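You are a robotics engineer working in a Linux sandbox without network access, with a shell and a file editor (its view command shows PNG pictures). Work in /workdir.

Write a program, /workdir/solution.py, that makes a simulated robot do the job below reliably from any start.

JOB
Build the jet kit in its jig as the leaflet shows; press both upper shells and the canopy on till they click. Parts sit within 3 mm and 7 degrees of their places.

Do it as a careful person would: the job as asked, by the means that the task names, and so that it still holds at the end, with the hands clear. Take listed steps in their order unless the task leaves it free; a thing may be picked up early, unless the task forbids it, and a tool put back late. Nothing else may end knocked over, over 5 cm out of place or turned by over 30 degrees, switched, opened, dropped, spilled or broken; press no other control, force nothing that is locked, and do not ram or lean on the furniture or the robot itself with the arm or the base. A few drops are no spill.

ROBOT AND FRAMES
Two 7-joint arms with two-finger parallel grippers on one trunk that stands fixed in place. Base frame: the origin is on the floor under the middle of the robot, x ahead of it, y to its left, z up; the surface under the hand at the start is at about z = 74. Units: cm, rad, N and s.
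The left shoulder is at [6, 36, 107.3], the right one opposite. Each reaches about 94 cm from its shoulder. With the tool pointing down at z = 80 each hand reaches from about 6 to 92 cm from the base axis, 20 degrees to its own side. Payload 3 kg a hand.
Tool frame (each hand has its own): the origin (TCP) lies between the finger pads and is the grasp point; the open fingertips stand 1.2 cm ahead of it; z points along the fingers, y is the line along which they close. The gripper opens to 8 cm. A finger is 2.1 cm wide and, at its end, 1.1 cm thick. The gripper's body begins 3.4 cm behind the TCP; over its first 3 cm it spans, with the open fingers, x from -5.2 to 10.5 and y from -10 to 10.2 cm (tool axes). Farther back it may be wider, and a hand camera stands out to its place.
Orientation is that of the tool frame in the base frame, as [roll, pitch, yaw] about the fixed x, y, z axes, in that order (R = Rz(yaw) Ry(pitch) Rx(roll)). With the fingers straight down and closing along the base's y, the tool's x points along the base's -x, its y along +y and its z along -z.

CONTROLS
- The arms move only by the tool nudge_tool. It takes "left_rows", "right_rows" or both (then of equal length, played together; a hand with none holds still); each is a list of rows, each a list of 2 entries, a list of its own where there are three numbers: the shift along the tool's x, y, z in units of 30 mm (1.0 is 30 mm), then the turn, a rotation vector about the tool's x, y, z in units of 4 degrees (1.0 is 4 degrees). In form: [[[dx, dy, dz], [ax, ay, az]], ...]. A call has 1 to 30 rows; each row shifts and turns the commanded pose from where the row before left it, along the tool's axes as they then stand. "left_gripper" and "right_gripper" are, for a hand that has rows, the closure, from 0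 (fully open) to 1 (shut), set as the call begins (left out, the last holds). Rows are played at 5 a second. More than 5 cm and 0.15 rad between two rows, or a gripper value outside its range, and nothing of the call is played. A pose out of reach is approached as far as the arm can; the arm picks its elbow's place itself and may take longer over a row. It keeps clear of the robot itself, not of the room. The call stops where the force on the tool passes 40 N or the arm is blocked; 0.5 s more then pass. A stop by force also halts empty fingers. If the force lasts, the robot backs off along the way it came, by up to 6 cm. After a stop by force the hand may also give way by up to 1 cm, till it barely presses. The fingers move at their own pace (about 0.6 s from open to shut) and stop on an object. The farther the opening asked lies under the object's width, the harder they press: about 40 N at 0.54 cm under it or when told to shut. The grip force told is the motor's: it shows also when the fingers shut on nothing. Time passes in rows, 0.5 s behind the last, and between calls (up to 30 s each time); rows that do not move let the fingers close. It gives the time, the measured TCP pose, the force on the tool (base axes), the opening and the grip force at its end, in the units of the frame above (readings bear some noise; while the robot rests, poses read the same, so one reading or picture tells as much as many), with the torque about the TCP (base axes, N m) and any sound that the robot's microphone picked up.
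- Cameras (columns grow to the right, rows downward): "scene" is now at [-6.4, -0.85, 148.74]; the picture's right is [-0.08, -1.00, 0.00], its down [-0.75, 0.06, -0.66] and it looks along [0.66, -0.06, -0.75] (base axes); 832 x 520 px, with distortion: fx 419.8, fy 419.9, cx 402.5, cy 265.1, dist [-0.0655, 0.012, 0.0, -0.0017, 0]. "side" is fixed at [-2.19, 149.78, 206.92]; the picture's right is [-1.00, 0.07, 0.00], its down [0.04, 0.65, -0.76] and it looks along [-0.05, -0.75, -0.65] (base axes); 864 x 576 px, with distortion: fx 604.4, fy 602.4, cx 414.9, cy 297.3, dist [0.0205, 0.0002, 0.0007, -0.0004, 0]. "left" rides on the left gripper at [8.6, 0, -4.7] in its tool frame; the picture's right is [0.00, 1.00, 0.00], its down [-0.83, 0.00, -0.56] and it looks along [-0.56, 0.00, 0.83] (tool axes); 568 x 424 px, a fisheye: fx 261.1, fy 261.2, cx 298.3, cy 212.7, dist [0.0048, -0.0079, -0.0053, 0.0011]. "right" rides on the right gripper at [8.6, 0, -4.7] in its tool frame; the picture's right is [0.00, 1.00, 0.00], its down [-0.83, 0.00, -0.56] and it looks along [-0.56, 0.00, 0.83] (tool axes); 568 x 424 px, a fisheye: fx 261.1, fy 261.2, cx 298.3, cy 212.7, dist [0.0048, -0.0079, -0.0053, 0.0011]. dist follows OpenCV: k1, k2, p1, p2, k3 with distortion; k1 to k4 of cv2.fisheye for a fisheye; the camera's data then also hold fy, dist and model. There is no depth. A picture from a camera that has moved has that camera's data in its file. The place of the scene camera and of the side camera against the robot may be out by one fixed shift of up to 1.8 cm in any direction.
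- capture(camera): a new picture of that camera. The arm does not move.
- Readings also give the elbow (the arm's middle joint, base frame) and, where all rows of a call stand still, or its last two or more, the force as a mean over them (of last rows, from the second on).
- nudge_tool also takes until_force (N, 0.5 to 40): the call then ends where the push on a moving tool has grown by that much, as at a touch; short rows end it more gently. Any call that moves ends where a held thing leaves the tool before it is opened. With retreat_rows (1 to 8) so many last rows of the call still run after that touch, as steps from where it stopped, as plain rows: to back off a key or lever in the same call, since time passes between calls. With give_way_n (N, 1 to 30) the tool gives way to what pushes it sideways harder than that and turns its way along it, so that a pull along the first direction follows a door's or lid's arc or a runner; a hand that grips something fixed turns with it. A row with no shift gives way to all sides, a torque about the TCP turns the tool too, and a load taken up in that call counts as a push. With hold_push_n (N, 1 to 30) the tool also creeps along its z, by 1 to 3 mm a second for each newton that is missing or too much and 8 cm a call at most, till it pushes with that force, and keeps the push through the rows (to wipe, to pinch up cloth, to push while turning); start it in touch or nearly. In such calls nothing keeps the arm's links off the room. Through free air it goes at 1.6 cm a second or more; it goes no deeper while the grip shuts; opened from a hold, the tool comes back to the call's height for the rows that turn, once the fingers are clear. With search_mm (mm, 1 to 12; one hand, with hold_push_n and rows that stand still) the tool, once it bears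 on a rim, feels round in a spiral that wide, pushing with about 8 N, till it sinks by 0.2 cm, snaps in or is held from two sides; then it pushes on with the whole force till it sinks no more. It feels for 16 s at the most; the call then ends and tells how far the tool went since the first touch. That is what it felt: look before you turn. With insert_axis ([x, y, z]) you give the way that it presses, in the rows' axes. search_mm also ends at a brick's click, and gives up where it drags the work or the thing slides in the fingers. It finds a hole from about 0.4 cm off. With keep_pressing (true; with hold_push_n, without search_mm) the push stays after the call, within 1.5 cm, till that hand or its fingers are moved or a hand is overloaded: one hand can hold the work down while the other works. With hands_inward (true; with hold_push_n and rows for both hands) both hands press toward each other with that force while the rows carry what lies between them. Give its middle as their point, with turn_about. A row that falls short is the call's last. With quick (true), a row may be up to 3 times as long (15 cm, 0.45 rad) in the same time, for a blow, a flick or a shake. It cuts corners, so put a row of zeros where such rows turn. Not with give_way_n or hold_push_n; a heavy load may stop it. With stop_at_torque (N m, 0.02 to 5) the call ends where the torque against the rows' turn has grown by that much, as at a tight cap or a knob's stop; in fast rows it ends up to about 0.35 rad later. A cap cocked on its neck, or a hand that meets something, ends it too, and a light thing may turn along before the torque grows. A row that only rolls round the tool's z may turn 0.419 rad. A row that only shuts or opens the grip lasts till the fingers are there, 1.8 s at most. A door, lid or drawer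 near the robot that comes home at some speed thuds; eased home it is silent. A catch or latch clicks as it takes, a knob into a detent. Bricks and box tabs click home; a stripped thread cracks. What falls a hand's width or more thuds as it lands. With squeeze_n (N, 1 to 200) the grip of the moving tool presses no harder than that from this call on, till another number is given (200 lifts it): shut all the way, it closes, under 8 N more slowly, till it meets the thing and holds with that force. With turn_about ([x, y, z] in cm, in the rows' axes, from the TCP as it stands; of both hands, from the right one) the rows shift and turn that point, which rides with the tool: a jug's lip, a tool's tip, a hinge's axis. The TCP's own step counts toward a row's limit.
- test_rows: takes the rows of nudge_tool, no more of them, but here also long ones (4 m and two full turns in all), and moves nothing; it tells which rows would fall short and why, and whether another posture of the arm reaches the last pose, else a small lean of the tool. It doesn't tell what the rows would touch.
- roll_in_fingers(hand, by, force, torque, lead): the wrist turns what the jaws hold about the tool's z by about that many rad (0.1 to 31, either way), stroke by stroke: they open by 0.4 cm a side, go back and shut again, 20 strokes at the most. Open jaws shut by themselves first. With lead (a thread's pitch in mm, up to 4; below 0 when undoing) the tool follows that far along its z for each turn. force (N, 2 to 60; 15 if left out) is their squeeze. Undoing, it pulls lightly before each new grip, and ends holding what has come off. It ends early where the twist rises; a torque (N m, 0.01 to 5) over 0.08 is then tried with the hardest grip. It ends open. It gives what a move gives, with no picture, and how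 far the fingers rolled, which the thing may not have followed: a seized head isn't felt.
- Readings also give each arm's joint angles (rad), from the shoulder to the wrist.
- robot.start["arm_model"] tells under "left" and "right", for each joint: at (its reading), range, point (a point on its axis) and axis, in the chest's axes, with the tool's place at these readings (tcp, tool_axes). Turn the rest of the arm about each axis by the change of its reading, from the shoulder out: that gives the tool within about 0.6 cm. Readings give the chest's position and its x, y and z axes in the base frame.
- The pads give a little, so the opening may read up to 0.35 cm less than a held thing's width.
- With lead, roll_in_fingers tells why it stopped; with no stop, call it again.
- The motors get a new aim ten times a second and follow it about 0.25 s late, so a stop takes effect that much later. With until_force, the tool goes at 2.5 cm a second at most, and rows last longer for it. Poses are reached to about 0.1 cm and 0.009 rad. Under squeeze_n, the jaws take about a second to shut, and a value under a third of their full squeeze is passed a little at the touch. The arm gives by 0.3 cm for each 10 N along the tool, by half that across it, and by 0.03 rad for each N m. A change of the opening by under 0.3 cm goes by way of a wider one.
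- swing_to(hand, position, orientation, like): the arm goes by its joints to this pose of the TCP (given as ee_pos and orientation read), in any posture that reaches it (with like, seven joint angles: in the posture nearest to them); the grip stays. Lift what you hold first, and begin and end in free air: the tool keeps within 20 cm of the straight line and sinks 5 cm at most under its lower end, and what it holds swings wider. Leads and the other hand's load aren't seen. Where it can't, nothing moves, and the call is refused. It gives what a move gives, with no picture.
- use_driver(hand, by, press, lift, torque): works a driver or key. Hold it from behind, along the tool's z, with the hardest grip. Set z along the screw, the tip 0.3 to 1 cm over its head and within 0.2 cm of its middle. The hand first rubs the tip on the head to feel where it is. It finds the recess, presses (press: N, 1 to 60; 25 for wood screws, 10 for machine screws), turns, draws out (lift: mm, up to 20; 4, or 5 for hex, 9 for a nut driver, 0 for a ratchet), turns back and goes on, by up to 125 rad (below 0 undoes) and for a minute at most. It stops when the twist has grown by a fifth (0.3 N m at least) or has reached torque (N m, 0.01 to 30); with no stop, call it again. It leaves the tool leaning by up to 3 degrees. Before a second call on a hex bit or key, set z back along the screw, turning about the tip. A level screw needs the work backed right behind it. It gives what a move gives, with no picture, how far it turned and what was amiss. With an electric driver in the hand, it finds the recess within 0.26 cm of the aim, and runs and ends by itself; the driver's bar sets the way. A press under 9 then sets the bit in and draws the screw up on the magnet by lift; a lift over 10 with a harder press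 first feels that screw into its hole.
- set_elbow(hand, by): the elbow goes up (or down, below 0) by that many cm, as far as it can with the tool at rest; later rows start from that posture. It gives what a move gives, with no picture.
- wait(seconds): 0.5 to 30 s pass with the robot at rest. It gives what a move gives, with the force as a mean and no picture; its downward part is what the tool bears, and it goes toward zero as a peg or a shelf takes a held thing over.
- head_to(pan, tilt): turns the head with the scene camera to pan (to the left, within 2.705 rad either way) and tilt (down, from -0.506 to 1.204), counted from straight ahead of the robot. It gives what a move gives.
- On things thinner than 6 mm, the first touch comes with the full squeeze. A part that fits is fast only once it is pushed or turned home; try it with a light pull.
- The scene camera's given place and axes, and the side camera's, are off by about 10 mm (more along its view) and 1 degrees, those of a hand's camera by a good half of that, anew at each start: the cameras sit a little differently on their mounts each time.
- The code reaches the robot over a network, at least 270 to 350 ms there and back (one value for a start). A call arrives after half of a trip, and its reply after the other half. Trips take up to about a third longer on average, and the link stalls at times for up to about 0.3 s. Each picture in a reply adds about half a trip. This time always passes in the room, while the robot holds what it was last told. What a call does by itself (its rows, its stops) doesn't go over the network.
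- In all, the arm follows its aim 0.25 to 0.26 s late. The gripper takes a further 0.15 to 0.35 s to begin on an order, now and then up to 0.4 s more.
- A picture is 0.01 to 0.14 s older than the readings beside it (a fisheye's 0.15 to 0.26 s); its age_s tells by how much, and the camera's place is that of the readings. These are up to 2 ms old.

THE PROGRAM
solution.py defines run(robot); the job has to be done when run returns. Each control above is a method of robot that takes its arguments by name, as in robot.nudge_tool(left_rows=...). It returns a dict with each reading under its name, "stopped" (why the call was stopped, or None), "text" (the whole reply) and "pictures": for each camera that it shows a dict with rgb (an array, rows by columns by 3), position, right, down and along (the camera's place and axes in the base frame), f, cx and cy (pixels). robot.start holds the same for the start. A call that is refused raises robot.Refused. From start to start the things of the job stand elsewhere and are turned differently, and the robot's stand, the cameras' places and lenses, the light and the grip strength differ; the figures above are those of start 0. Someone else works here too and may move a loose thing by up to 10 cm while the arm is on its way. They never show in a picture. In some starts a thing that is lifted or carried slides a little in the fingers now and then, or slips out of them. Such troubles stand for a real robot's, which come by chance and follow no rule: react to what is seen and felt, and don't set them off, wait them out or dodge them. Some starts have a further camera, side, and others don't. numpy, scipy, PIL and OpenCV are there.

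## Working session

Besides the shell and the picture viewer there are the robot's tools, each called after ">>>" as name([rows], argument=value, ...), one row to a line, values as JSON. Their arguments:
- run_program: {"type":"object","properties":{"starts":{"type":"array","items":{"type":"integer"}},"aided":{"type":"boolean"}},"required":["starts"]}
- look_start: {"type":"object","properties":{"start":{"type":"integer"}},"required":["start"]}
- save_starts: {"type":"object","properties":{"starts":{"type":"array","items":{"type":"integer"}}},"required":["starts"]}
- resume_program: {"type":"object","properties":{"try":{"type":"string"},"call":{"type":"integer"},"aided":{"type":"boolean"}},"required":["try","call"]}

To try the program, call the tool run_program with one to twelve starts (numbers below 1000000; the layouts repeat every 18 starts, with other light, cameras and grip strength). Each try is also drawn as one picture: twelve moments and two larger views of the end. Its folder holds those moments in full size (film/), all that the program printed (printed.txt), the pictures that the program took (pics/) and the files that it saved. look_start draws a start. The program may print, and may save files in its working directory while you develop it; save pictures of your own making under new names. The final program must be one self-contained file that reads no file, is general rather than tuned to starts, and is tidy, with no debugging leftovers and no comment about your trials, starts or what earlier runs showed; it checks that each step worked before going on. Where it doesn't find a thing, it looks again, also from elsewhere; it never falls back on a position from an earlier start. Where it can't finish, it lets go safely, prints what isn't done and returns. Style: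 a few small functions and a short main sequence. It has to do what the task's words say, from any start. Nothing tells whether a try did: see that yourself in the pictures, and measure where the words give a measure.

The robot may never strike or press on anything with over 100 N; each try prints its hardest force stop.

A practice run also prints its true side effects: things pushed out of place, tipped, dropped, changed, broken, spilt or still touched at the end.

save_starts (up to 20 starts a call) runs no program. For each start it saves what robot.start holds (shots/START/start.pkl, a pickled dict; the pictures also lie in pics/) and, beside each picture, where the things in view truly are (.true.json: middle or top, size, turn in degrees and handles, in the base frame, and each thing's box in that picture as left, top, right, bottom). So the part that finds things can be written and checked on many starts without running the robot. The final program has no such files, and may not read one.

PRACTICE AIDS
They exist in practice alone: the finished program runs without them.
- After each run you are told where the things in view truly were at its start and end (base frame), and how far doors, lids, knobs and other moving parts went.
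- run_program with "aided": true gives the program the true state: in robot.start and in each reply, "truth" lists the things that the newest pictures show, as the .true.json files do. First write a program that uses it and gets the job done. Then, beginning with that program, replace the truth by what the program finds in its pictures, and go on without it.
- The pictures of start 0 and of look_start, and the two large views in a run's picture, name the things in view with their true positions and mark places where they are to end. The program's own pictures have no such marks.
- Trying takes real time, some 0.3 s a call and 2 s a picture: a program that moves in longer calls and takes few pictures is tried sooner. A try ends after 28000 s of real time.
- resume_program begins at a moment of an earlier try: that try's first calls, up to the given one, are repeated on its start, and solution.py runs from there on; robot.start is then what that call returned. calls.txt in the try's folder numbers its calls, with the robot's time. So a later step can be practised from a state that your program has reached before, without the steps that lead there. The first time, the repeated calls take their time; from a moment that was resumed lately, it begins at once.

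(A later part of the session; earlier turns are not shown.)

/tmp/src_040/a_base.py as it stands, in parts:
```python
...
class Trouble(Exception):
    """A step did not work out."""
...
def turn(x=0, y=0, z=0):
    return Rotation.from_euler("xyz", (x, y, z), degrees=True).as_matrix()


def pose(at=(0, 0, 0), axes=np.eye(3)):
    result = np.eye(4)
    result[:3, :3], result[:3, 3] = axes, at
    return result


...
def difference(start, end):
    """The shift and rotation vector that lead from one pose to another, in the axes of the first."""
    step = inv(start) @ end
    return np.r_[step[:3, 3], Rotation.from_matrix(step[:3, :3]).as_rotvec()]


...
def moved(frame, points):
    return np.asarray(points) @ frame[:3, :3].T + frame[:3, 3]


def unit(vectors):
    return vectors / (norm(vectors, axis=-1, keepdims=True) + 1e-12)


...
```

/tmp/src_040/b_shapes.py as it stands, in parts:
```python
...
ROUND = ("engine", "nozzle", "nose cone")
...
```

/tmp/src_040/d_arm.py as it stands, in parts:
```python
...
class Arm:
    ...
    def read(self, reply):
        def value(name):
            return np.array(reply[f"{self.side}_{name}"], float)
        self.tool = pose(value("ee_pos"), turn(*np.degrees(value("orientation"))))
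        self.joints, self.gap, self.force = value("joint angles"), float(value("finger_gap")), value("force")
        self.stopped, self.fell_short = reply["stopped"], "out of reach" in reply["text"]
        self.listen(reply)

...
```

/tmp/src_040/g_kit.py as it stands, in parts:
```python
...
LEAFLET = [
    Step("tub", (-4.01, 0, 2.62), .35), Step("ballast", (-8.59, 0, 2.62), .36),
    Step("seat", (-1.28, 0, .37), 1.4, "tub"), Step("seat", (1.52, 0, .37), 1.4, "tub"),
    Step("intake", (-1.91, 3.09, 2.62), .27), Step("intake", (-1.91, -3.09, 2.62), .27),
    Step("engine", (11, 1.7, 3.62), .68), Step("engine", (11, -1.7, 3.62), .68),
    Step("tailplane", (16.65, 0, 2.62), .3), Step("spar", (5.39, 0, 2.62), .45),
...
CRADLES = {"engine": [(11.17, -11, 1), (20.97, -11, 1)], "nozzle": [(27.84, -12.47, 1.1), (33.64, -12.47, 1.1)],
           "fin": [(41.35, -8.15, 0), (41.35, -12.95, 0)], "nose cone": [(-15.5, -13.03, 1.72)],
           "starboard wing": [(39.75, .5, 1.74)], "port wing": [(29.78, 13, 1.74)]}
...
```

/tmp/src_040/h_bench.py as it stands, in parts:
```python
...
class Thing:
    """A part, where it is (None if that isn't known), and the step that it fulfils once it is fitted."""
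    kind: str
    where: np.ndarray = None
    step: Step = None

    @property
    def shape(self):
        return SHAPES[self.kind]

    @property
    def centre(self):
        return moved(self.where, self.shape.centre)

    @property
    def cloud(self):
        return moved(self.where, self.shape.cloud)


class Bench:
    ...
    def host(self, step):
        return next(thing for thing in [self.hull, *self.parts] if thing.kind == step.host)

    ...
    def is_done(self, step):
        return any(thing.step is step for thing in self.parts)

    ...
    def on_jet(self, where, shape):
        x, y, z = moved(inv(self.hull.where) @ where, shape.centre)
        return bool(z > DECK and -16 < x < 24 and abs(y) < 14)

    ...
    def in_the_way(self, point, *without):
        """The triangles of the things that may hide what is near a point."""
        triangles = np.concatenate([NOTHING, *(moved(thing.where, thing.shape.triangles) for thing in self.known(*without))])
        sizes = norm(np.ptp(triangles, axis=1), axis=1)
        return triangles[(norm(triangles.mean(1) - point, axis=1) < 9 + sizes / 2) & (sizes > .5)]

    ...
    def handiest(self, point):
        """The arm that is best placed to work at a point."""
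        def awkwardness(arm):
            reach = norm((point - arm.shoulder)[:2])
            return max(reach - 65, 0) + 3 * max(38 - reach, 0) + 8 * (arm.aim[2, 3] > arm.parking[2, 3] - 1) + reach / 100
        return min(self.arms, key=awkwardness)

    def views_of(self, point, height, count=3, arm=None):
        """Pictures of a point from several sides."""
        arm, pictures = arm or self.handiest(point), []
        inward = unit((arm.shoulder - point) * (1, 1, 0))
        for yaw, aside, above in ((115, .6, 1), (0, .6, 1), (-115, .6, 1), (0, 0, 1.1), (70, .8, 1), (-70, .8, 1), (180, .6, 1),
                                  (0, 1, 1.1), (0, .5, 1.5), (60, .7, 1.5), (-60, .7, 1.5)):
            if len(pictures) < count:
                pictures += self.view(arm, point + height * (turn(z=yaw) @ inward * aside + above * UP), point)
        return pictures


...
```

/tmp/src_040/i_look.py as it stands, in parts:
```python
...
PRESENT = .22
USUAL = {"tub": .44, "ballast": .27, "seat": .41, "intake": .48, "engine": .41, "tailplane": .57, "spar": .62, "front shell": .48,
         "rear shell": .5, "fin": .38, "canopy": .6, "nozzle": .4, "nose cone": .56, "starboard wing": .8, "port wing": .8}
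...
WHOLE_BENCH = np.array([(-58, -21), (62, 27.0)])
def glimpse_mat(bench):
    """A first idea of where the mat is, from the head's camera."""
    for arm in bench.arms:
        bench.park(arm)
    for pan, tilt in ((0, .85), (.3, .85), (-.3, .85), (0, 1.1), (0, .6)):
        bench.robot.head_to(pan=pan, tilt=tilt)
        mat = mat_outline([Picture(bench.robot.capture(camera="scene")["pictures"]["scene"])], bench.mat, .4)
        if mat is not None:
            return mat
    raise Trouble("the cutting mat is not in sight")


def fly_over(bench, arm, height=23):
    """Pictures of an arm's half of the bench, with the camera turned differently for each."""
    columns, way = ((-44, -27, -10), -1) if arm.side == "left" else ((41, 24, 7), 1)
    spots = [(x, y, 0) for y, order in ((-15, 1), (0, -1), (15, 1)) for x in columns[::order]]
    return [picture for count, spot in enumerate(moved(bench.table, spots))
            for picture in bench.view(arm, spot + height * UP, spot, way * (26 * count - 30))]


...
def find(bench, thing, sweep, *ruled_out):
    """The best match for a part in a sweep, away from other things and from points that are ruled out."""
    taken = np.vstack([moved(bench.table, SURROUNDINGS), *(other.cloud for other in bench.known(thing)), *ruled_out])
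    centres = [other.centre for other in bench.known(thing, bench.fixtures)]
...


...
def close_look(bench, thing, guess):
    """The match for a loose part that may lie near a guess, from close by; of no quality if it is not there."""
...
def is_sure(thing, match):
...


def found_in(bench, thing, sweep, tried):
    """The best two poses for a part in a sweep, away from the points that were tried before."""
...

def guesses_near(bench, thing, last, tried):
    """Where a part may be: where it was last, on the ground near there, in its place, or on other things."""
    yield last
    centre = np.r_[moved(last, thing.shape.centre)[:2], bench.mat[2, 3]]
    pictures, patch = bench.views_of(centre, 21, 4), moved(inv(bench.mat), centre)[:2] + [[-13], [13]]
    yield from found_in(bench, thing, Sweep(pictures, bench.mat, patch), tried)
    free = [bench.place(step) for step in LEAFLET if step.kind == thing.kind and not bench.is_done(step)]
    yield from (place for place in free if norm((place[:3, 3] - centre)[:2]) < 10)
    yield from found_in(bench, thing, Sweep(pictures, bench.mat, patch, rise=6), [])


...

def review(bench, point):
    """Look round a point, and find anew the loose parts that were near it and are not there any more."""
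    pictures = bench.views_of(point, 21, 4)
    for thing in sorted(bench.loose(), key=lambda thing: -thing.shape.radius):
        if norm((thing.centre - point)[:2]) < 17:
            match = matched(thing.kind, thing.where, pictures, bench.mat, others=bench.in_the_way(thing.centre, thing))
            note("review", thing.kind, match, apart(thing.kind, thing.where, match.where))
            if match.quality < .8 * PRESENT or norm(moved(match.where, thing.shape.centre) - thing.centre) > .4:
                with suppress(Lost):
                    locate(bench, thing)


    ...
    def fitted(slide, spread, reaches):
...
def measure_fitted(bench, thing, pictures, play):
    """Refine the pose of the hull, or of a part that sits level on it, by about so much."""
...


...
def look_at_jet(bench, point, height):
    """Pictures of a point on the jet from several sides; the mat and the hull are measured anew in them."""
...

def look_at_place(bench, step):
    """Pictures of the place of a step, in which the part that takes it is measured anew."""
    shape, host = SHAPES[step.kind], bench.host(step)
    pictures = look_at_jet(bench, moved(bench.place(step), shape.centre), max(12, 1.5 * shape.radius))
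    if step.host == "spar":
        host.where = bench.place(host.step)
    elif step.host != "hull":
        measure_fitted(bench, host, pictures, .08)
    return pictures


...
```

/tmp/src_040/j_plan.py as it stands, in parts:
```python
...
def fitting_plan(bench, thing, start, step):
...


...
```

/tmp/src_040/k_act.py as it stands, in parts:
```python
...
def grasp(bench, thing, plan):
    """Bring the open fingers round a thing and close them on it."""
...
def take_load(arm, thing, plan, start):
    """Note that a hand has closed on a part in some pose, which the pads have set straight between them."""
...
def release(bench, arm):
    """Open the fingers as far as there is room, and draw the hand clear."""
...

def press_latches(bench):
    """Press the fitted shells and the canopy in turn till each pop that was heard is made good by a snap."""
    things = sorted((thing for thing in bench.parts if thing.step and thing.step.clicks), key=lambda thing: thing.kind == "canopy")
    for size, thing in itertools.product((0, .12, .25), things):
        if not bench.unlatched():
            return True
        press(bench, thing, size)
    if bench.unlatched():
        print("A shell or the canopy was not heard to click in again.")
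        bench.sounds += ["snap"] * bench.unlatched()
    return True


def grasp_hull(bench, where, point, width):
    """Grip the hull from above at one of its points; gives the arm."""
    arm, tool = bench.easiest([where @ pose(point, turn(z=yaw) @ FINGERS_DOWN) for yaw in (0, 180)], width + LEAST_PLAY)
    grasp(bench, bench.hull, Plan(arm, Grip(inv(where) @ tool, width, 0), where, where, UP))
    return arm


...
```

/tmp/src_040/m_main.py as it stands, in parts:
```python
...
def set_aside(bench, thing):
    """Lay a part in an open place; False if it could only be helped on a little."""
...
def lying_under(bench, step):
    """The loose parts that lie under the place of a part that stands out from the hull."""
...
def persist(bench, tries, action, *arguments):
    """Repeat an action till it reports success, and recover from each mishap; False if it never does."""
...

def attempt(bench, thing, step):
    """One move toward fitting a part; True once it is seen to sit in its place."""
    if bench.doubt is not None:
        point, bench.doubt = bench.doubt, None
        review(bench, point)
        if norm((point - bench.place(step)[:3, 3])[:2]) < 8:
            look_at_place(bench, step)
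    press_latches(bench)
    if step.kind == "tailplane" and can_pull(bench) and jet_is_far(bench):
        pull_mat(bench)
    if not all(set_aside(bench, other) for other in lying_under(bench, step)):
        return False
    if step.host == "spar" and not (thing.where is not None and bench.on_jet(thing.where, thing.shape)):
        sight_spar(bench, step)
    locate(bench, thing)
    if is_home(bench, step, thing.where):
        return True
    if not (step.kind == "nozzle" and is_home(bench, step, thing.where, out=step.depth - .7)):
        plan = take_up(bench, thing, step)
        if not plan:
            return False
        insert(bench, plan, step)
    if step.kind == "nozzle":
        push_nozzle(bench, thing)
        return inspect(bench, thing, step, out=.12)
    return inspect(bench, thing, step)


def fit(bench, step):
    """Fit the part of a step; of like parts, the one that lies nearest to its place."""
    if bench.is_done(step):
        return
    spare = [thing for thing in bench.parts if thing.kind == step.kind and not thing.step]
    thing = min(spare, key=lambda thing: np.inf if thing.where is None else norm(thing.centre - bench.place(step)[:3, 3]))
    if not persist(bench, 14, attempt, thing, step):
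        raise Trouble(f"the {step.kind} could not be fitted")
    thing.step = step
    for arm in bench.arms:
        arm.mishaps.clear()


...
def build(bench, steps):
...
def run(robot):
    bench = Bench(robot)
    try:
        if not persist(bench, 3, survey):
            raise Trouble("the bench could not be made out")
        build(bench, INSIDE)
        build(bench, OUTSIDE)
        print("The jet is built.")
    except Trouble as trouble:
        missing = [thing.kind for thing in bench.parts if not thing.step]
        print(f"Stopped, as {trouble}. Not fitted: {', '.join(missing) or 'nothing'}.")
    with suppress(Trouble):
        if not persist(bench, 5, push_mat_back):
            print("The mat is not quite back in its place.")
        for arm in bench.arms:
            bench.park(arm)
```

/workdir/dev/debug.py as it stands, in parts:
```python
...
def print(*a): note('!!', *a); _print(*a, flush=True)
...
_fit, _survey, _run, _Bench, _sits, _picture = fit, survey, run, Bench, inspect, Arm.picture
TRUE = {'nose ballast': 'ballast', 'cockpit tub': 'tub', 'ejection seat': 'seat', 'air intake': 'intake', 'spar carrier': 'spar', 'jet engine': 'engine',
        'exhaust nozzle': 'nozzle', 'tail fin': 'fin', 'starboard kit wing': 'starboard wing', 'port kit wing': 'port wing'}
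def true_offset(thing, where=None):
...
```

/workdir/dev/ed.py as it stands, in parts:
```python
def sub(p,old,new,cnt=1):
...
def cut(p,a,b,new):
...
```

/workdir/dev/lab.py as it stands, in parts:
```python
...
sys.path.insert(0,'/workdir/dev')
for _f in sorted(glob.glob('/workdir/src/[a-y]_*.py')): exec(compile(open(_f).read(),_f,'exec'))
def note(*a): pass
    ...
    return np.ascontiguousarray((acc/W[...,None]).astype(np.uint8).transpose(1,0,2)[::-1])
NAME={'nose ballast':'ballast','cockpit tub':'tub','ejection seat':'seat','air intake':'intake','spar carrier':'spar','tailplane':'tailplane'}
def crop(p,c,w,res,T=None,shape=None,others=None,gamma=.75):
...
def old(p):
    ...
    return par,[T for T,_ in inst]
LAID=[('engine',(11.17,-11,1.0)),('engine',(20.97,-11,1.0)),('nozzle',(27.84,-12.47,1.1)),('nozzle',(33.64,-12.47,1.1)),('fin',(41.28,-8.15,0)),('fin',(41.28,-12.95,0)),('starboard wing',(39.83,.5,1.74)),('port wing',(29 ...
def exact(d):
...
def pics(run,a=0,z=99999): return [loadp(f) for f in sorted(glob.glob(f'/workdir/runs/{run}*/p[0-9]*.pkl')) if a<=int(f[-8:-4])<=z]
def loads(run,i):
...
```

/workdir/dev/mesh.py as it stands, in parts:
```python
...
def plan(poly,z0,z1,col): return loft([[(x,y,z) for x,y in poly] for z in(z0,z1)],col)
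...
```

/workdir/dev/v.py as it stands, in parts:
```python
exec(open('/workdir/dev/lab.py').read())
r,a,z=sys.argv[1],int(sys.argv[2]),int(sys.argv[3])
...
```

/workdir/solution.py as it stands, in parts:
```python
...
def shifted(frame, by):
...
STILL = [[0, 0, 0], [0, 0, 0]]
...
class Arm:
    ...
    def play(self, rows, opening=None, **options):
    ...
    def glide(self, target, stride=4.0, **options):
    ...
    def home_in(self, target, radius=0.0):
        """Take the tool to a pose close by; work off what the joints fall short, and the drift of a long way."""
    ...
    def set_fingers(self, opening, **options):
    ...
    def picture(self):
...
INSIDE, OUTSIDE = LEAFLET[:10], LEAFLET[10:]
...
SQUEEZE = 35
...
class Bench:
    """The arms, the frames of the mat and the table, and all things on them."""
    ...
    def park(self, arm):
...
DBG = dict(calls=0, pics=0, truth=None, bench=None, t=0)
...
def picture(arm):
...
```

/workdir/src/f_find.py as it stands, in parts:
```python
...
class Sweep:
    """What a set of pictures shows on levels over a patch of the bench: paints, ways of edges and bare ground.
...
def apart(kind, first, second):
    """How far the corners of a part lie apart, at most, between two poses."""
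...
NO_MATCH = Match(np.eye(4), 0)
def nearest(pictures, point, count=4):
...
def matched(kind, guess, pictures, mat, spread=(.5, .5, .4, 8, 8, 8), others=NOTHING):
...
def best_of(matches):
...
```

```bash
cd /workdir; cat > /tmp/reg.py <<'E'
import sys
src=open('/workdir/dev/lab.py').read()
if sys.argv[1]=='old': src=src.replace('/workdir/src/','/tmp/src_040/')
exec(src)
TRUE = {'nose ballast': 'ballast', 'cockpit tub': 'tub', 'ejection seat': 'seat', 'air intake': 'intake', 'spar carrier': 'spar', 'jet engine': 'engine','exhaust nozzle': 'nozzle', 'tail fin': 'fin', 'starboard kit wing': 'starboard wing', 'port kit wing': 'port wing'}
cases=[]
for d in sorted(glob.glob('/workdir/runs/03[6-9]_start*')):
    last=None
    for l in open(d+'/notes.txt'):
        m=re.match(r'(\d+) wide (.*) (\d) q([\d.]+)',l)
        if m and m[3]=='0':
            n=int(m[1]); 
            if last and n-last[0]<120 and last[1]==m[2]: continue
            if all(os.path.exists(f'{d}/p{k:04d}.pkl') for k in (n,)) and not os.path.exists(f'{d}/p{n-20:04d}.pkl') or True: cases.append((d.split('/')[-1],n,m[2])); last=(n,m[2])
print(len(cases)); t0=time.time()
for run,n,kind in cases[::2]:
    P=pics(run,n-9,n)[-4:]
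    if len(P)<4: continue
    b=P[-1].bench; eye=np.mean([p.eye for p in P],0)
    T=[t for t in b.parts if t.kind==kind and not t.step and t.where is not None]
    if not T: continue
    thing=min(T,key=lambda t:norm((t.centre-eye)[:2]))
    if norm((thing.centre-eye)[:2])>8: continue
    patch=moved(inv(b.mat),thing.centre)[:2]+[[-13],[13]]; out=[]
    tr=[np.array(t['centre']) for p in P for t in p.truth or [] if TRUE.get(t['name'],t['name'])==kind]
    for rise in (0,6):
        f=find(b,thing,Sweep(P,b.mat,patch,rise=rise)); c=moved(f.where,thing.shape.centre)
        out.append(f"{f.quality:.2f} d{min([norm(c-t) for t in tr],default=-1):.1f}")
        if f.quality>.6*USUAL[kind]: break
    print(run,n,kind,*out,sep='\t',flush=True)
print(time.time()-t0)
E
(OMP_NUM_THREADS=1 timeout 560 python3 /tmp/reg.py old > /tmp/reg_old.txt 2>&1 &) ; OMP_NUM_THREADS=1 timeout 560 python3 /tmp/reg.py new > /tmp/reg_new.txt 2>&1; sleep 3; paste /tmp/reg_old.txt <(cut -f4- /tmp/reg_new.txt | sed 's/^/| /')
```

```text
129	| 129
036_start108	94	tub	0.44 d0.3	| 0.44 d0.3
036_start108	607	seat	0.25 d0.2	| 0.25 d0.2
036_start108	943	intake	0.47 d0.2	| 0.47 d0.2
036_start108	1416	spar	0.56 d0.2	| 0.56 d0.2
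036_start110	265	seat	0.52 d0.1	| 0.52 d0.1
036_start110	650	engine	0.12 d3.1	0.48 d0.0	| 0.12 d3.1	0.48 d0.0
036_start111	210	front shell	0.25 d-1.0	0.27 d-1.0	| 0.25 d-1.0	0.34 d-1.0
036_start111	299	rear shell	0.34 d-1.0	| 0.34 d-1.0
036_start111	599	fin	0.36 d0.5	| 0.36 d0.5
036_start111	1065	nozzle	0.46 d0.1	| 0.46 d0.1
036_start111	1389	starboard wing	0.87 d1.1	| 0.87 d1.1
036_start113	194	front shell	0.31 d-1.0	| 0.30 d-1.0
036_start113	388	fin	0.32 d0.5	| 0.32 d0.5
036_start113	955	fin	0.38 d0.5	| 0.38 d0.5
036_start113	1178	canopy	0.56 d-1.0	| 0.56 d-1.0
036_start113	1473	nozzle	0.42 d0.1	| 0.42 d0.1
036_start113	2215	seat	0.22 d15.3	0.23 d25.5	| 0.22 d15.3	0.22 d15.2
036_start113	2351	port wing	0.24 d2.5	0.79 d1.1	| 0.24 d2.5	0.79 d1.1
036_start114	179	ballast	0.40 d0.1	| 0.40 d0.1
036_start114	457	intake	0.55 d0.2	| 0.55 d0.2
036_start114	979	spar	0.08 d18.6	0.51 d0.1	| 0.11 d9.5	0.51 d0.1
036_start116	196	ballast	0.41 d0.1	| 0.41 d0.1
036_start116	448	seat	0.05 d15.4	0.37 d0.1	| 0.05 d15.4	0.37 d0.1
036_start116	776	engine	0.05 d2.3	0.47 d0.1	| 0.05 d2.8	0.47 d0.1
036_start116	1070	spar	0.07 d3.5	0.47 d0.4	| 0.09 d3.6	0.47 d0.4
036_start119	333	rear shell	0.17 d-1.0	0.45 d-1.0	| 0.18 d-1.0	0.45 d-1.0
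036_start119	959	canopy	0.35 d-1.0	0.25 d-1.0	| 0.35 d-1.0	0.25 d-1.0
036_start123	312	intake	0.45 d8.2	| 0.45 d8.2
036_start123	431	fin	0.38 d0.4	| 0.38 d0.4
036_start123	675	fin	0.34 d0.5	| 0.34 d0.5
036_start123	1082	nozzle	0.38 d0.1	| 0.38 d0.1
036_start123	1402	starboard wing	0.78 d1.1	| 0.78 d1.1
038_start0	58	tub	0.36 d0.3	| 0.36 d0.3
038_start0	401	engine	0.08 d3.1	0.36 d0.1	| 0.08 d3.1	0.36 d0.1
038_start12	267	fin	0.39 d0.4	| 0.39 d0.4
038_start12	558	fin	0.05 d1.3	0.15 d0.7	| 0.12 d0.8	0.15 d0.7
038_start15	447	fin	0.39 d0.5	| 0.39 d0.5
038_start6	180	front shell	0.39 d-1.0	| 0.39 d-1.0
038_start6	521	port wing	0.85 d1.1	| 0.85 d1.1
038_start6	889	ballast	0.40 d0.1	| 0.40 d0.1
038_start6	1127	starboard wing	0.38 d1.2	0.37 d1.4	| 0.38 d1.2	0.37 d1.4
038_start7	297	fin	0.00 d17.4	0.00 d17.0	| 0.42 d0.5
039_start129	125	rear shell	0.38 d-1.0	| 0.38 d-1.0
039_start129	385	starboard wing	0.08 d1.5	0.45 d2.0	| 0.07 d3.3	0.45 d2.0
039_start129	673	port wing	0.25 d2.4	0.80 d1.1	| 0.25 d2.4	0.80 d1.1
039_start132	200	spar	0.33 d0.2	0.33 d0.2	| 0.33 d0.2	0.33 d0.2
039_start132	541	rear shell	0.34 d-1.0	
039_start132	897	starboard wing	0.80 d1.1	
```

```bash
cd /workdir; cat > /tmp/sv.py <<'E'
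exec(open('/workdir/dev/lab.py').read())
for run in sys.argv[1:]:
    n=int(next(l for l in open(f'/workdir/runs/{run}/notes.txt') if ' found ' in l).split()[0])
    P=pics(run,0,n); b=loads(run,0); old={id(t):t.where for t in b.parts}
    A={a.side:a for a in b.arms}
    for p in P: p.arm=A[p.arm.side]
    for t in b.parts:
        if t.kind not in CRADLES: t.where=None
    t0=time.time(); sweep=Sweep(P,b.mat,WHOLE_BENCH); out=[]; olds=[w for w in old.values() if w is not None]
    for t in sorted(b.parts,key=lambda t:-t.shape.radius):
        if t.where is None:
            m=find(b,t,sweep); t.where=m.where if m.quality>PRESENT else None
            out.append(f"{t.kind[:5]} {m.quality:.2f}/{min(apart(t.kind,m.where,w) for w in olds):.1f}")
    print(run,*out,f'{time.time()-t0:.0f}s',flush=True)
    print('   old',*[l.split(' found ')[1].strip() for l in open(f'/workdir/runs/{run}/notes.txt') if ' found ' in l])
E
(OMP_NUM_THREADS=1 python3 /tmp/sv.py 040_start141 040_start142 040_start143 040_start144 > /tmp/sv1.txt 2>&1 &); OMP_NUM_THREADS=1 python3 /tmp/sv.py 040_start145 040_start146 040_start147 040_start148 2>&1; sleep 15; cat /tmp/sv1.txt
```

```text
040_start145 rear  0.49/0.0 tailp 0.56/0.0 spar 0.53/0.0 front 0.46/0.0 canop 0.61/0.0 tub 0.44/0.0 intak 0.60/0.0 intak 0.58/0.0 seat 0.35/0.0 seat 0.34/0.0 balla 0.42/0.0 51s
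   old rear shell q0.49 tailplane q0.56 spar q0.54 front shell q0.45 canopy q0.62 tub q0.44 intake q0.61 intake q0.58 seat q0.34 seat q0.33 ballast q0.41
040_start146 rear  0.55/0.0 tailp 0.46/0.0 spar 0.47/0.0 front 0.38/0.0 canop 0.57/0.0 tub 0.35/0.0 intak 0.49/0.0 intak 0.41/0.0 seat 0.42/0.0 seat 0.39/0.0 balla 0.40/0.0 52s
   old rear shell q0.55 tailplane q0.46 spar q0.47 front shell q0.39 canopy q0.56 tub q0.35 intake q0.49 intake q0.40 seat q0.42 seat q0.39 ballast q0.38
040_start147 rear  0.46/0.0 tailp 0.65/0.0 spar 0.59/0.0 front 0.47/0.0 canop 0.41/0.0 tub 0.37/0.0 intak 0.43/0.0 intak 0.39/0.0 seat 0.39/0.0 seat 0.29/0.0 balla 0.43/0.0 48s
   old rear shell q0.45 tailplane q0.65 spar q0.60 front shell q0.50 canopy q0.41 tub q0.38 intake q0.43 intake q0.39 seat q0.39 seat q0.29 ballast q0.42
040_start148 rear  0.51/0.0 tailp 0.57/0.0 spar 0.66/0.0 front 0.59/0.0 canop 0.57/0.0 tub 0.50/0.0 intak 0.60/0.0 intak 0.53/0.0 seat 0.41/0.0 seat 0.36/0.0 balla 0.38/0.0 47s
   old rear shell q0.50 tailplane q0.57 spar q0.66 front shell q0.61 canopy q0.57 tub q0.50 intake q0.60 intake q0.53 seat q0.40 seat q0.35 ballast q0.38
040_start141 rear  0.49/0.0 tailp 0.64/0.0 spar 0.60/0.0 front 0.56/0.0 canop 0.53/0.0 tub 0.41/0.0 intak 0.58/0.0 intak 0.39/0.0 seat 0.43/0.0 seat 0.33/0.0 balla 0.46/0.0 52s
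   old rear shell q0.49 tailplane q0.64 spar q0.60 front shell q0.56 canopy q0.53 tub q0.41 intake q0.58 intake q0.38 seat q0.43 seat q0.33 ballast q0.46
040_start142 rear  0.50/0.0 tailp 0.60/0.0 spar 0.64/0.0 front 0.48/0.0 canop 0.62/0.0 tub 0.46/0.0 intak 0.63/0.0 intak 0.60/0.0 seat 0.52/0.0 seat 0.36/0.0 balla 0.39/0.0 54s
   old rear shell q0.50 tailplane q0.60 spar q0.64 front shell q0.48 canopy q0.61 tub q0.46 intake q0.62 intake q0.60 seat q0.52 seat q0.36 ballast q0.39
040_start143 rear  0.45/0.1 tailp 0.65/0.0 spar 0.59/0.0 front 0.54/0.0 canop 0.67/0.1 tub 0.40/0.0 intak 0.56/0.0 intak 0.56/0.0 seat 0.44/0.0 seat 0.42/0.0 balla 0.57/0.0 50s
   old rear shell q0.50 tailplane q0.65 spar q0.60 front shell q0.54 canopy q0.66 tub q0.40 intake q0.56 intake q0.56 seat q0.44 seat q0.42 ballast q0.56
040_start144 rear  0.49/0.0 tailp 0.65/0.0 spar 0.59/0.0 front 0.51/0.0 canop 0.73/0.0 tub 0.44/0.0 intak 0.64/0.0 intak 0.56/0.0 seat 0.54/0.0 seat 0.48/0.0 balla 0.55/0.0 48s
   old rear shell q0.47 tailplane q0.65 spar q0.59 front shell q0.51 canopy q0.73 tub q0.44 intake q0.63 intake q0.56 seat q0.53 seat q0.48 ballast q0.55
```

```bash
cd /workdir; cat > /tmp/e3.py <<'E'
exec(open('/workdir/dev/ed.py').read())
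H,I,K,M='src/h_bench.py','src/i_look.py','src/k_act.py','src/m_main.py'
sub(H,'''    """A part, where it is (None if that isn't known), and the step that it fulfils once it is fitted."""
    kind: str
    where: np.ndarray = None
    step: Step = None
''','''    """A part, where it is (None if that isn't known) and was last, and the step that it fulfils once it is fitted."""
    kind: str
    where: np.ndarray = None
    step: Step = None
    last: np.ndarray = None
    vain_searches: int = 0
''')
sub(H,'''    def views_of(self, point, height, count=3, arm=None):
        """Pictures of a point from several sides."""
        arm, pictures = arm or self.handiest(point), []
        inward = unit((arm.shoulder - point) * (1, 1, 0))
''','''    def views_of(self, point, height, count=3, spin=0):
        """Pictures of a point from several sides."""
        arm, pictures = self.handiest(point), []
        inward = turn(z=spin) @ unit((arm.shoulder - point) * (1, 1, 0))
''')
cut(I,'def guesses_near(','def review(','''def guesses_near(bench, thing, tried):
    """Where a part may be: where it was last, on the ground near there, in its place, or on other things."""
    yield thing.last
    centre = np.r_[moved(thing.last, thing.shape.centre)[:2], bench.mat[2, 3]]
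    pictures = bench.views_of(centre, 21 - 2 * thing.vain_searches, 4, 50 * thing.vain_searches)
    patch = moved(inv(bench.mat), centre)[:2] + [[-14], [14]]
    yield from found_in(bench, thing, Sweep(pictures, bench.mat, patch), tried)
    free = [bench.place(step) for step in LEAFLET if step.kind == thing.kind and not bench.is_done(step)]
    yield from (place for place in free if norm((place[:3, 3] - centre)[:2]) < 10)
    yield from found_in(bench, thing, Sweep(pictures, bench.mat, patch, rise=6), [])


def guesses_anywhere(bench, thing, tried):
    pictures = [picture for arm in bench.arms for picture in fly_over(bench, arm, 21 + 2 * thing.vain_searches)]
    yield from found_in(bench, thing, Sweep(pictures, bench.mat, WHOLE_BENCH), tried)


def locate(bench, thing):
    """Measure a loose part, wherever it has got to; a poor match is taken only if there is no better one near by."""
    best, tried = NO_MATCH, []
    thing.last = thing.last if thing.where is None else thing.where
    for guesses in (() if thing.last is None else guesses_near(bench, thing, tried), guesses_anywhere(bench, thing, tried)):
        for guess in guesses:
            best = best_of([best, close_look(bench, thing, guess)])
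            if is_sure(thing, best):
                break
        thing.where = best.where if best.quality else None
        if best.quality:
            return
    thing.vain_searches += 1
    raise (Trouble if thing.vain_searches < 4 else Lost)(f"the {thing.kind} is nowhere to be seen")


''')
sub(I,'with suppress(Lost):','with suppress(Trouble):')
sub(I,'''def look_at_place(''','''def lean_of(bench, fin, pictures):
    """By how many degrees a fitted fin leans in its socket; updates its pose."""
    place, others = bench.place(fin.step), bench.in_the_way(fin.centre, fin)
    fin.where = best_of(matched("fin", place @ pose(axes=turn(x=lean)), pictures, bench.mat, (.15, .15, .1, 2, 1, 2), others)
                        for lean in (-4, 0, 4)).where
    note("lean", difference(place, fin.where))
    return abs(np.degrees(difference(place, fin.where)[3]))


def look_at_place(''')
sub(K,'''def grasp_hull(''','''def right_fins(bench):
    """Pinch each fin that leans in its socket, so that it stands upright; True if none leans."""
    fins = [thing for thing in bench.parts if thing.kind == "fin" and thing.step]
    pictures = look_at_jet(bench, np.mean([fin.centre for fin in fins], 0), 12)
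    measure_fitted(bench, bench.host(fins[0].step), pictures, .08)
    leaning = [fin for fin in fins if lean_of(bench, fin, pictures) > 2.2]
    for fin in leaning:
        place = bench.place(fin.step)
        if plan := fitting_plan(bench, fin, place, fin.step):
            grasp(bench, fin, plan)
            take_load(plan.arm, fin, plan, place)
            release(bench, plan.arm)
    return not leaning


def grasp_hull(''')
cut(M,'def attempt(','    press_latches(bench)','''def next_part(bench, step):
    """Of the like parts for a step: one that lies on the jet, else one that lies the right way up; of those the nearest."""
    def rank(thing):
        if thing.where is None:
            return 3, 0
        tidy = thing.where[2, 2] > .9 or thing.kind in ROUND
        return 0 if bench.on_jet(thing.where, thing.shape) else 1 if tidy else 2, norm(thing.centre - bench.place(step)[:3, 3])
    return min((thing for thing in bench.parts if thing.kind == step.kind and not thing.step), key=rank)


def prepare(bench, step):
    """Look round after a mishap, and see that the place of a step is free and in reach; True once it is."""
    if bench.doubt is not None:
        point, bench.doubt = bench.doubt, None
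        review(bench, point)
        if norm((point - bench.place(step)[:3, 3])[:2]) < 8:
            look_at_place(bench, step)
''')
sub(M,'''    if not all(set_aside(bench, other) for other in lying_under(bench, step)):
        return False
''','''    return all(set_aside(bench, other) for other in lying_under(bench, step))


def bring_home(bench, thing, step):
    """One move toward fitting a part; True once it is seen to sit in its place."""
''')
cut(M,'def fit(','    for arm in bench.arms:\n        arm.mishaps.clear()','''def attempt(bench, step):
    if prepare(bench, step) and bring_home(bench, thing := next_part(bench, step), step):
        thing.step = step
    return bench.is_done(step)


def fit(bench, step):
    if not bench.is_done(step) and not persist(bench, 16, attempt, step):
        raise Trouble(f"the {step.kind} could not be fitted")
''')
E
python3 /tmp/e3.py; grep -n "views_of(" src/*.py | cut -c1-140; sed -n '/^def next_part/,$p' src/m_main.py; cat dev/drops.py | head -50
```

```text
src/h_bench.py:201:    def views_of(self, point, height, count=3, spin=0):
src/i_look.py:113:    pictures = bench.views_of(centre, max(12, 1.7 * thing.shape.radius))
src/i_look.py:150:    pictures = bench.views_of(centre, 21 - 2 * thing.vain_searches, 4, 50 * thing.vain_searches)
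src/i_look.py:181:    pictures = bench.views_of(point, 21, 4)
src/i_look.py:259:        pictures = bench.views_of(point, height)
def next_part(bench, step):
    """Of the like parts for a step: one that lies on the jet, else one that lies the right way up; of those the nearest."""
    def rank(thing):
        if thing.where is None:
            return 3, 0
        tidy = thing.where[2, 2] > .9 or thing.kind in ROUND
        return 0 if bench.on_jet(thing.where, thing.shape) else 1 if tidy else 2, norm(thing.centre - bench.place(step)[:3, 3])
    return min((thing for thing in bench.parts if thing.kind == step.kind and not thing.step), key=rank)


def prepare(bench, step):
    """Look round after a mishap, and see that the place of a step is free and in reach; True once it is."""
    if bench.doubt is not None:
        point, bench.doubt = bench.doubt, None
        review(bench, point)
        if norm((point - bench.place(step)[:3, 3])[:2]) < 8:
            look_at_place(bench, step)
    press_latches(bench)
    if step.kind == "tailplane" and can_pull(bench) and jet_is_far(bench):
        pull_mat(bench)
    return all(set_aside(bench, other) for other in lying_under(bench, step))


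def bring_home(bench, thing, step):
    """One move toward fitting a part; True once it is seen to sit in its place."""
    if step.host == "spar" and not (thing.where is not None and bench.on_jet(thing.where, thing.shape)):
        sight_spar(bench, step)
    locate(bench, thing)
    if is_home(bench, step, thing.where):
        return True
    if not (step.kind == "nozzle" and is_home(bench, step, thing.where, out=step.depth - .7)):
        plan = take_up(bench, thing, step)
        if not plan:
            return False
        insert(bench, plan, step)
    if step.kind == "nozzle":
        push_nozzle(bench, thing)
        return inspect(bench, thing, step, out=.12)
    return inspect(bench, thing, step)


def attempt(bench, step):
    if prepare(bench, step) and bring_home(bench, thing := next_part(bench, step), step):
        thing.step = step
    return bench.is_done(step)


def fit(bench, step):
    if not bench.is_done(step) and not persist(bench, 16, attempt, step):
        raise Trouble(f"the {step.kind} could not be fitted")
    for arm in bench.arms:
        arm.mishaps.clear()


def audit(bench, steps):
    """Look over the jet and count the parts of some steps that no longer sit right as loose; True if all do."""
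    pictures = [picture for x in (-6, 13) for picture in look_at_jet(bench, moved(bench.hull.where, (x, 0, 4)), 16)]
    shaken = [thing for thing in bench.parts
              if thing.step in steps and not thing.step.clicks and not seen_home(bench, thing, thing.step, pictures, .12)]
    for thing in shaken:
        print(f"The {thing.kind} needs a closer look.")
        thing.step = None
    return not shaken


def build(bench, steps):
    for _ in range(2):
        for step in steps:
            fit(bench, step)
        persist(bench, 3, press_latches)
        if audit(bench, steps):
            return
    for step in steps:
        fit(bench, step)


def run(robot):
    bench = Bench(robot)
    try:
        if not persist(bench, 3, survey):
            raise Trouble("the bench could not be made out")
        build(bench, INSIDE)
        build(bench, OUTSIDE)
        print("The jet is built.")
    except Trouble as trouble:
        missing = [thing.kind for thing in bench.parts if not thing.step]
        print(f"Stopped, as {trouble}. Not fitted: {', '.join(missing) or 'nothing'}.")
    with suppress(Trouble):
        if not persist(bench, 5, push_mat_back):
            print("The mat is not quite back in its place.")
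        for arm in bench.arms:
            bench.park(arm)

# ---- development only: let go of each part once on its way, to practise the recovery
START = int(re.findall(r'start(\d+)', os.getcwd())[-1])
RNG = np.random.default_rng(START)
SKIP, STOP_AT = (range(8), 99) if START % 2 else ((), 10)
TODROP = set(range(10, 20) if START % 2 else range(10))
exec(globals().get('DROPSETUP', ''))
_travel, _dfit = _Bench.travel, fit
def travel(b, arm, target, **options):
    if arm.load and DBG.get('step') in TODROP:
        TODROP.discard(DBG['step']); _follow = arm.follow
        def follow(path, **k):
            del arm.follow
            i = int(RNG.integers(0, max(1, len(path) - 4)))
            if i: arm.play_i = None; _follow(path[:i], rest=0)
            _follow(path[i:i + 4], rest=0, opening=min(8, arm.gap + 1.2)); arm.set_fingers(0)
            note('DROP', arm.load.kind, f'{i}/{len(path)}', moved(inv(b.mat) @ arm.tool @ arm.held, arm.load.shape.centre), arm.gap)
            raise Trouble('I let go')
        arm.follow = follow
    return _travel(b, arm, target, **options)
_Bench.travel = travel
def fit(b, step):
    i = DBG['step'] = LEAFLET.index(step)
    if i in DBG.setdefault('failed', set()) or step.host != 'hull' and not b.host(step).step: return
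    try: _dfit(b, step)
    except Trouble as t:
        if 'dev stop' in str(t): raise
        note('FAIL', step.kind, t); DBG['failed'].add(i)
        with suppress(Trouble): recover(b)
```

```bash
cd /workdir; cat > /tmp/e4.py <<'E'
exec(open('/workdir/dev/ed.py').read())
K,M='src/k_act.py','src/m_main.py'
sub(K,'''    fins = [thing for thing in bench.parts if thing.kind == "fin" and thing.step]
    pictures''','''    fins = [thing for thing in bench.parts if thing.kind == "fin" and thing.step]
    if not fins:
        return True
    pictures''')
cut(M,'def run(robot):',None,'''def tidy_up(bench):
    if not persist(bench, 5, push_mat_back):
        print("The mat is not quite back in its place.")
    if not persist(bench, 5, right_fins):
        print("A fin may lean a little in its socket.")
    for arm in bench.arms:
        bench.park(arm)


def run(robot):
    bench = Bench(robot)
    try:
        if not persist(bench, 3, survey):
            raise Trouble("the bench could not be made out")
        build(bench, INSIDE)
        build(bench, OUTSIDE)
        print("The jet is built.")
    except Trouble as trouble:
        missing = [thing.kind for thing in bench.parts if not thing.step]
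        print(f"Stopped, as {trouble}. Not fitted: {', '.join(missing) or 'nothing'}.")
    with suppress(Trouble):
        tidy_up(bench)
''')
E
python3 /tmp/e4.py
cat > dev/finexp.py <<'E'

SKIP, STOP_AT = range(11), 14
def true_tilt(b, fin):
    T = [t for t in DBG['truth'] if t['name'] == 'tail fin']
    t = min(T, key=lambda t: norm(np.array(t['centre']) - fin.centre)); pl = b.place(fin.step)
    return f"tilt{t['tilt']} off{moved(inv(pl), t['centre']) - (fin.shape.corners.min(0) + fin.shape.corners.max(0)) / 2}"
def tidy_up(b):
    fins = [t for t in b.parts if t.kind == 'fin' and t.step]
    persist(b, 4, right_fins)
    for rep in range(3):
      for fin in fins:
        place = b.place(fin.step); plan = fitting_plan(b, fin, place, fin.step); arm = plan.arm; tool = place @ plan.grip.tool
        grasp(b, fin, plan); arm.set_fingers(2)
        for style in 'ABCD':
            side = (-1) ** (rep + ord(style)) * place[:3, 1]
            arm.glide(shifted(tool, side * 1.15), .2); arm.glide(tool, .3); arm.picture(); before = true_tilt(b, fin)
            arm.home_in(tool)
            if style == 'D':
                arm.set_fingers(.55); arm.play([STILL] * 3)
            else:
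                arm.set_fingers(0, squeeze_n=5 if style == 'C' else SQUEEZE); arm.play([STILL] * 3)
                if style == 'B': arm.set_fingers(arm.gap + .31); arm.play([STILL] * 3)
            g = arm.gap; arm.set_fingers(1.8); arm.play([STILL] * 4); arm.picture(); note('EXP', style, before, '->', true_tilt(b, fin), g)
        arm.glide(shifted(tool, side * 1.15), .2); arm.glide(tool, .3); arm.glide(tool @ pose((0, 0, -5)), 1)
      note('RIGHT', [true_tilt(b, f) for f in fins]); note('RIGHTED', persist(b, 5, right_fins), [true_tilt(b, f) for f in fins])
E
./mk.sh; cat dev/finexp.py >> solution.py
```

```text
(no output)
```

>>> run_program(starts=[0,3,6], aided=true)

```text
start 0: the program ran to its end; ended at 1112 s after 667 calls; force stops 0; side effects: none; picture: runs/041_start0/film.png
truly, at the start (base frame, cm): nose ballast middle [56.5, 39.0, 74.7], turned -143.0 degrees; cockpit tub middle [46.5, -14.3, 75.0], turned 83.0 degrees; ejection seat middle [47.3, 2.3, 75.5], turned -3.0 degrees; ejection seat middle [47.2, -8.3, 75.5], turned -111.0 degrees; air intake middle [64.4, 16.6, 76.1], turned -160.0 degrees; jet engine middle [54.5, -11.2, 76.0], turned -180.0 degrees; exhaust nozzle middle [53.0, -29.1, 76.1], turned 18.0 degrees; port kit wing middle [72.8, -31.0, 76.7], turned -90.0 degrees; tail fin middle [52.5, -41.9, 77.9], turned -90.0 degrees; air intake middle [57.7, 7.2, 76.1], turned -148.0 degrees; jet engine middle [54.5, -21.0, 76.0], turned -180.0 degrees; exhaust nozzle middle [53.0, -34.9, 76.1], turned 18.0 degrees; starboard kit wing middle [71.7, -41.0, 76.7], turned -90.0 degrees; tail fin middle [57.3, -41.9, 77.9], turned -90.0 degrees; spar carrier middle [72.7, 22.0, 76.2], turned -90.0 degrees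; tailplane middle [71.9, 35.8, 75.9], turned -151.0 degrees
truly, at the end (base frame, cm): nose ballast middle [56.5, 39.0, 74.7], turned -143.0 degrees; cockpit tub middle [46.5, -14.3, 75.0], turned 83.0 degrees; ejection seat middle [47.3, 2.3, 75.5], turned -3.0 degrees; ejection seat middle [47.2, -8.3, 75.5], turned -111.0 degrees; air intake middle [64.4, 16.6, 76.1], turned -160.0 degrees; jet engine middle [54.5, -11.2, 76.0], turned -180.0 degrees; exhaust nozzle middle [53.0, -29.1, 76.1], turned 3.0 degrees; port kit wing middle [72.8, -31.0, 76.7], turned -90.0 degrees; tail fin middle [63.0, -16.2, 83.3], turned -89.0 degrees; air intake middle [57.7, 7.2, 76.1], turned -148.0 degrees; jet engine middle [54.5, -21.0, 76.0], turned -180.0 degrees; exhaust nozzle middle [53.0, -34.9, 76.1], turned 2.0 degrees; starboard kit wing middle [71.7, -41.0, 76.7], turned -90.0 degrees; tail fin middle [68.2, -16.1, 83.3], turned -89.0 degrees; spar carrier middle [72.7, 22.0, 76.2], turned -90.0 degrees; tailplane middle [71.9, 35.8, 75.9], turned -151.0 degrees
Stopped, as dev stop. Not fitted: tub, ballast, seat, seat, intake, intake, engine, engine, tailplane, spar, front shell, canopy, nozzle, nozzle, nose cone, starboard wing, port wing.

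start 3: the program ran to its end; ended at 1171 s after 678 calls; force stops 0; side effects: none; picture: runs/041_start3/film.png
truly, at the start (base frame, cm): nose ballast middle [38.8, 12.8, 75.7], turned 0.0 degrees; cockpit tub middle [34.0, 7.0, 76.0], turned -1.0 degrees; ejection seat middle [64.2, 6.9, 76.5], turned 120.0 degrees; ejection seat middle [33.6, -28.6, 76.5], turned -10.0 degrees; air intake middle [58.1, 46.4, 75.1], turned 155.0 degrees; jet engine middle [39.5, -6.2, 76.0], turned -180.0 degrees; exhaust nozzle middle [38.0, -24.1, 76.1], turned 18.0 degrees; port kit wing middle [57.8, -26.0, 76.7], turned -90.0 degrees; tail fin middle [37.5, -36.9, 77.9], turned -90.0 degrees; air intake middle [31.1, 14.4, 74.7], turned 65.0 degrees; jet engine middle [39.5, -16.0, 76.0], turned -180.0 degrees; exhaust nozzle middle [38.0, -29.9, 76.1], turned 18.0 degrees; starboard kit wing middle [56.7, -36.0, 76.7], turned -90.0 degrees; tail fin middle [42.3, -36.9, 77.9], turned -90.0 degrees; spar carrier middle [55.6, 27.6, 76.2], turned 112.0 degrees; tailplane middle [56.7, 37.1, 75.9], turned -90.0 degrees
truly, at the end (base frame, cm): nose ballast middle [38.8, 12.8, 75.7], turned 0.0 degrees; cockpit tub middle [34.0, 7.0, 76.0], turned -1.0 degrees; ejection seat middle [64.2, 6.9, 76.5], turned 120.0 degrees; ejection seat middle [33.6, -28.6, 76.5], turned -10.0 degrees; air intake middle [58.1, 46.4, 75.1], turned 155.0 degrees; jet engine middle [39.5, -6.2, 76.0], turned -180.0 degrees; exhaust nozzle middle [38.0, -24.1, 76.1], turned 42.0 degrees; port kit wing middle [57.8, -26.0, 76.7], turned -90.0 degrees; tail fin middle [48.0, -11.2, 83.3], turned -90.0 degrees; air intake middle [31.1, 14.4, 74.7], turned 65.0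 degrees; jet engine middle [39.5, -16.0, 76.0], turned -180.0 degrees; exhaust nozzle middle [38.0, -29.9, 76.1], turned 42.0 degrees; starboard kit wing middle [56.7, -36.0, 76.7], turned -90.0 degrees; tail fin middle [53.1, -11.3, 83.3], turned -90.0 degrees; spar carrier middle [55.6, 27.6, 76.2], turned 112.0 degrees; tailplane middle [56.7, 37.1, 75.9], turned -90.0 degrees
Stopped, as dev stop. Not fitted: tub, ballast, seat, seat, intake, intake, engine, engine, tailplane, spar, front shell, canopy, nozzle, nozzle, nose cone, starboard wing, port wing.

start 6: the program ran to its end; ended at 1184 s after 662 calls; force stops 0; side effects: none; picture: runs/041_start6/film.png
truly, at the start (base frame, cm): nose ballast middle [48.6, 4.5, 75.7], turned 144.0 degrees; cockpit tub middle [53.0, 10.8, 76.0], turned 6.0 degrees; ejection seat middle [46.0, -17.0, 75.5], turned -64.0 degrees; ejection seat middle [46.1, 31.4, 74.7], turned -163.0 degrees; air intake middle [72.1, 25.9, 76.1], turned -75.0 degrees; jet engine middle [54.5, -1.2, 76.0], turned 180.0 degrees; exhaust nozzle middle [53.0, -19.1, 76.1], turned 18.0 degrees; port kit wing middle [72.8, -21.0, 76.7], turned -90.0 degrees; tail fin middle [52.5, -32.0, 77.9], turned -90.0 degrees; air intake middle [81.7, 49.9, 74.7], turned -32.0 degrees; jet engine middle [54.5, -11.0, 76.0], turned 180.0 degrees; exhaust nozzle middle [53.0, -24.9, 76.1], turned 18.0 degrees; starboard kit wing middle [71.7, -31.0, 76.7], turned -90.0 degrees; tail fin middle [57.3, -32.0, 77.9], turned -90.0 degrees; spar carrier middle [80.2, 33.1, 76.2], turned -85.0 degrees; tailplane middle [69.4, 50.8, 75.1], turned -165.0 degrees
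truly, at the end (base frame, cm): nose ballast middle [48.6, 4.5, 75.7], turned 144.0 degrees; cockpit tub middle [53.0, 10.8, 76.0], turned 6.0 degrees; ejection seat middle [46.0, -17.0, 75.5], turned -64.0 degrees; ejection seat middle [46.1, 31.4, 74.7], turned -163.0 degrees; air intake middle [72.1, 25.9, 76.1], turned -75.0 degrees; jet engine middle [54.5, -1.2, 76.0], turned 180.0 degrees; exhaust nozzle middle [53.0, -19.1, 76.1], turned 115.0 degrees; port kit wing middle [72.8, -21.0, 76.7], turned -90.0 degrees; tail fin middle [63.0, -6.3, 83.3], turned -89.0 degrees; air intake middle [81.7, 49.9, 74.7], turned -32.0 degrees; jet engine middle [54.5, -11.0, 76.0], turned 180.0 degrees; exhaust nozzle middle [53.0, -24.9, 76.1], turned 123.0 degrees; starboard kit wing middle [71.7, -31.0, 76.7], turned -90.0 degrees; tail fin middle [68.2, -6.3, 83.3], turned -89.0 degrees; spar carrier middle [80.2, 33.1, 76.2], turned -85.0 degrees; tailplane middle [69.4, 50.9, 75.1], turned -165.0 degrees
Stopped, as dev stop. Not fitted: tub, ballast, seat, seat, intake, intake, engine, engine, tailplane, spar, front shell, canopy, nozzle, nozzle, nose cone, starboard wing, port wing.
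```

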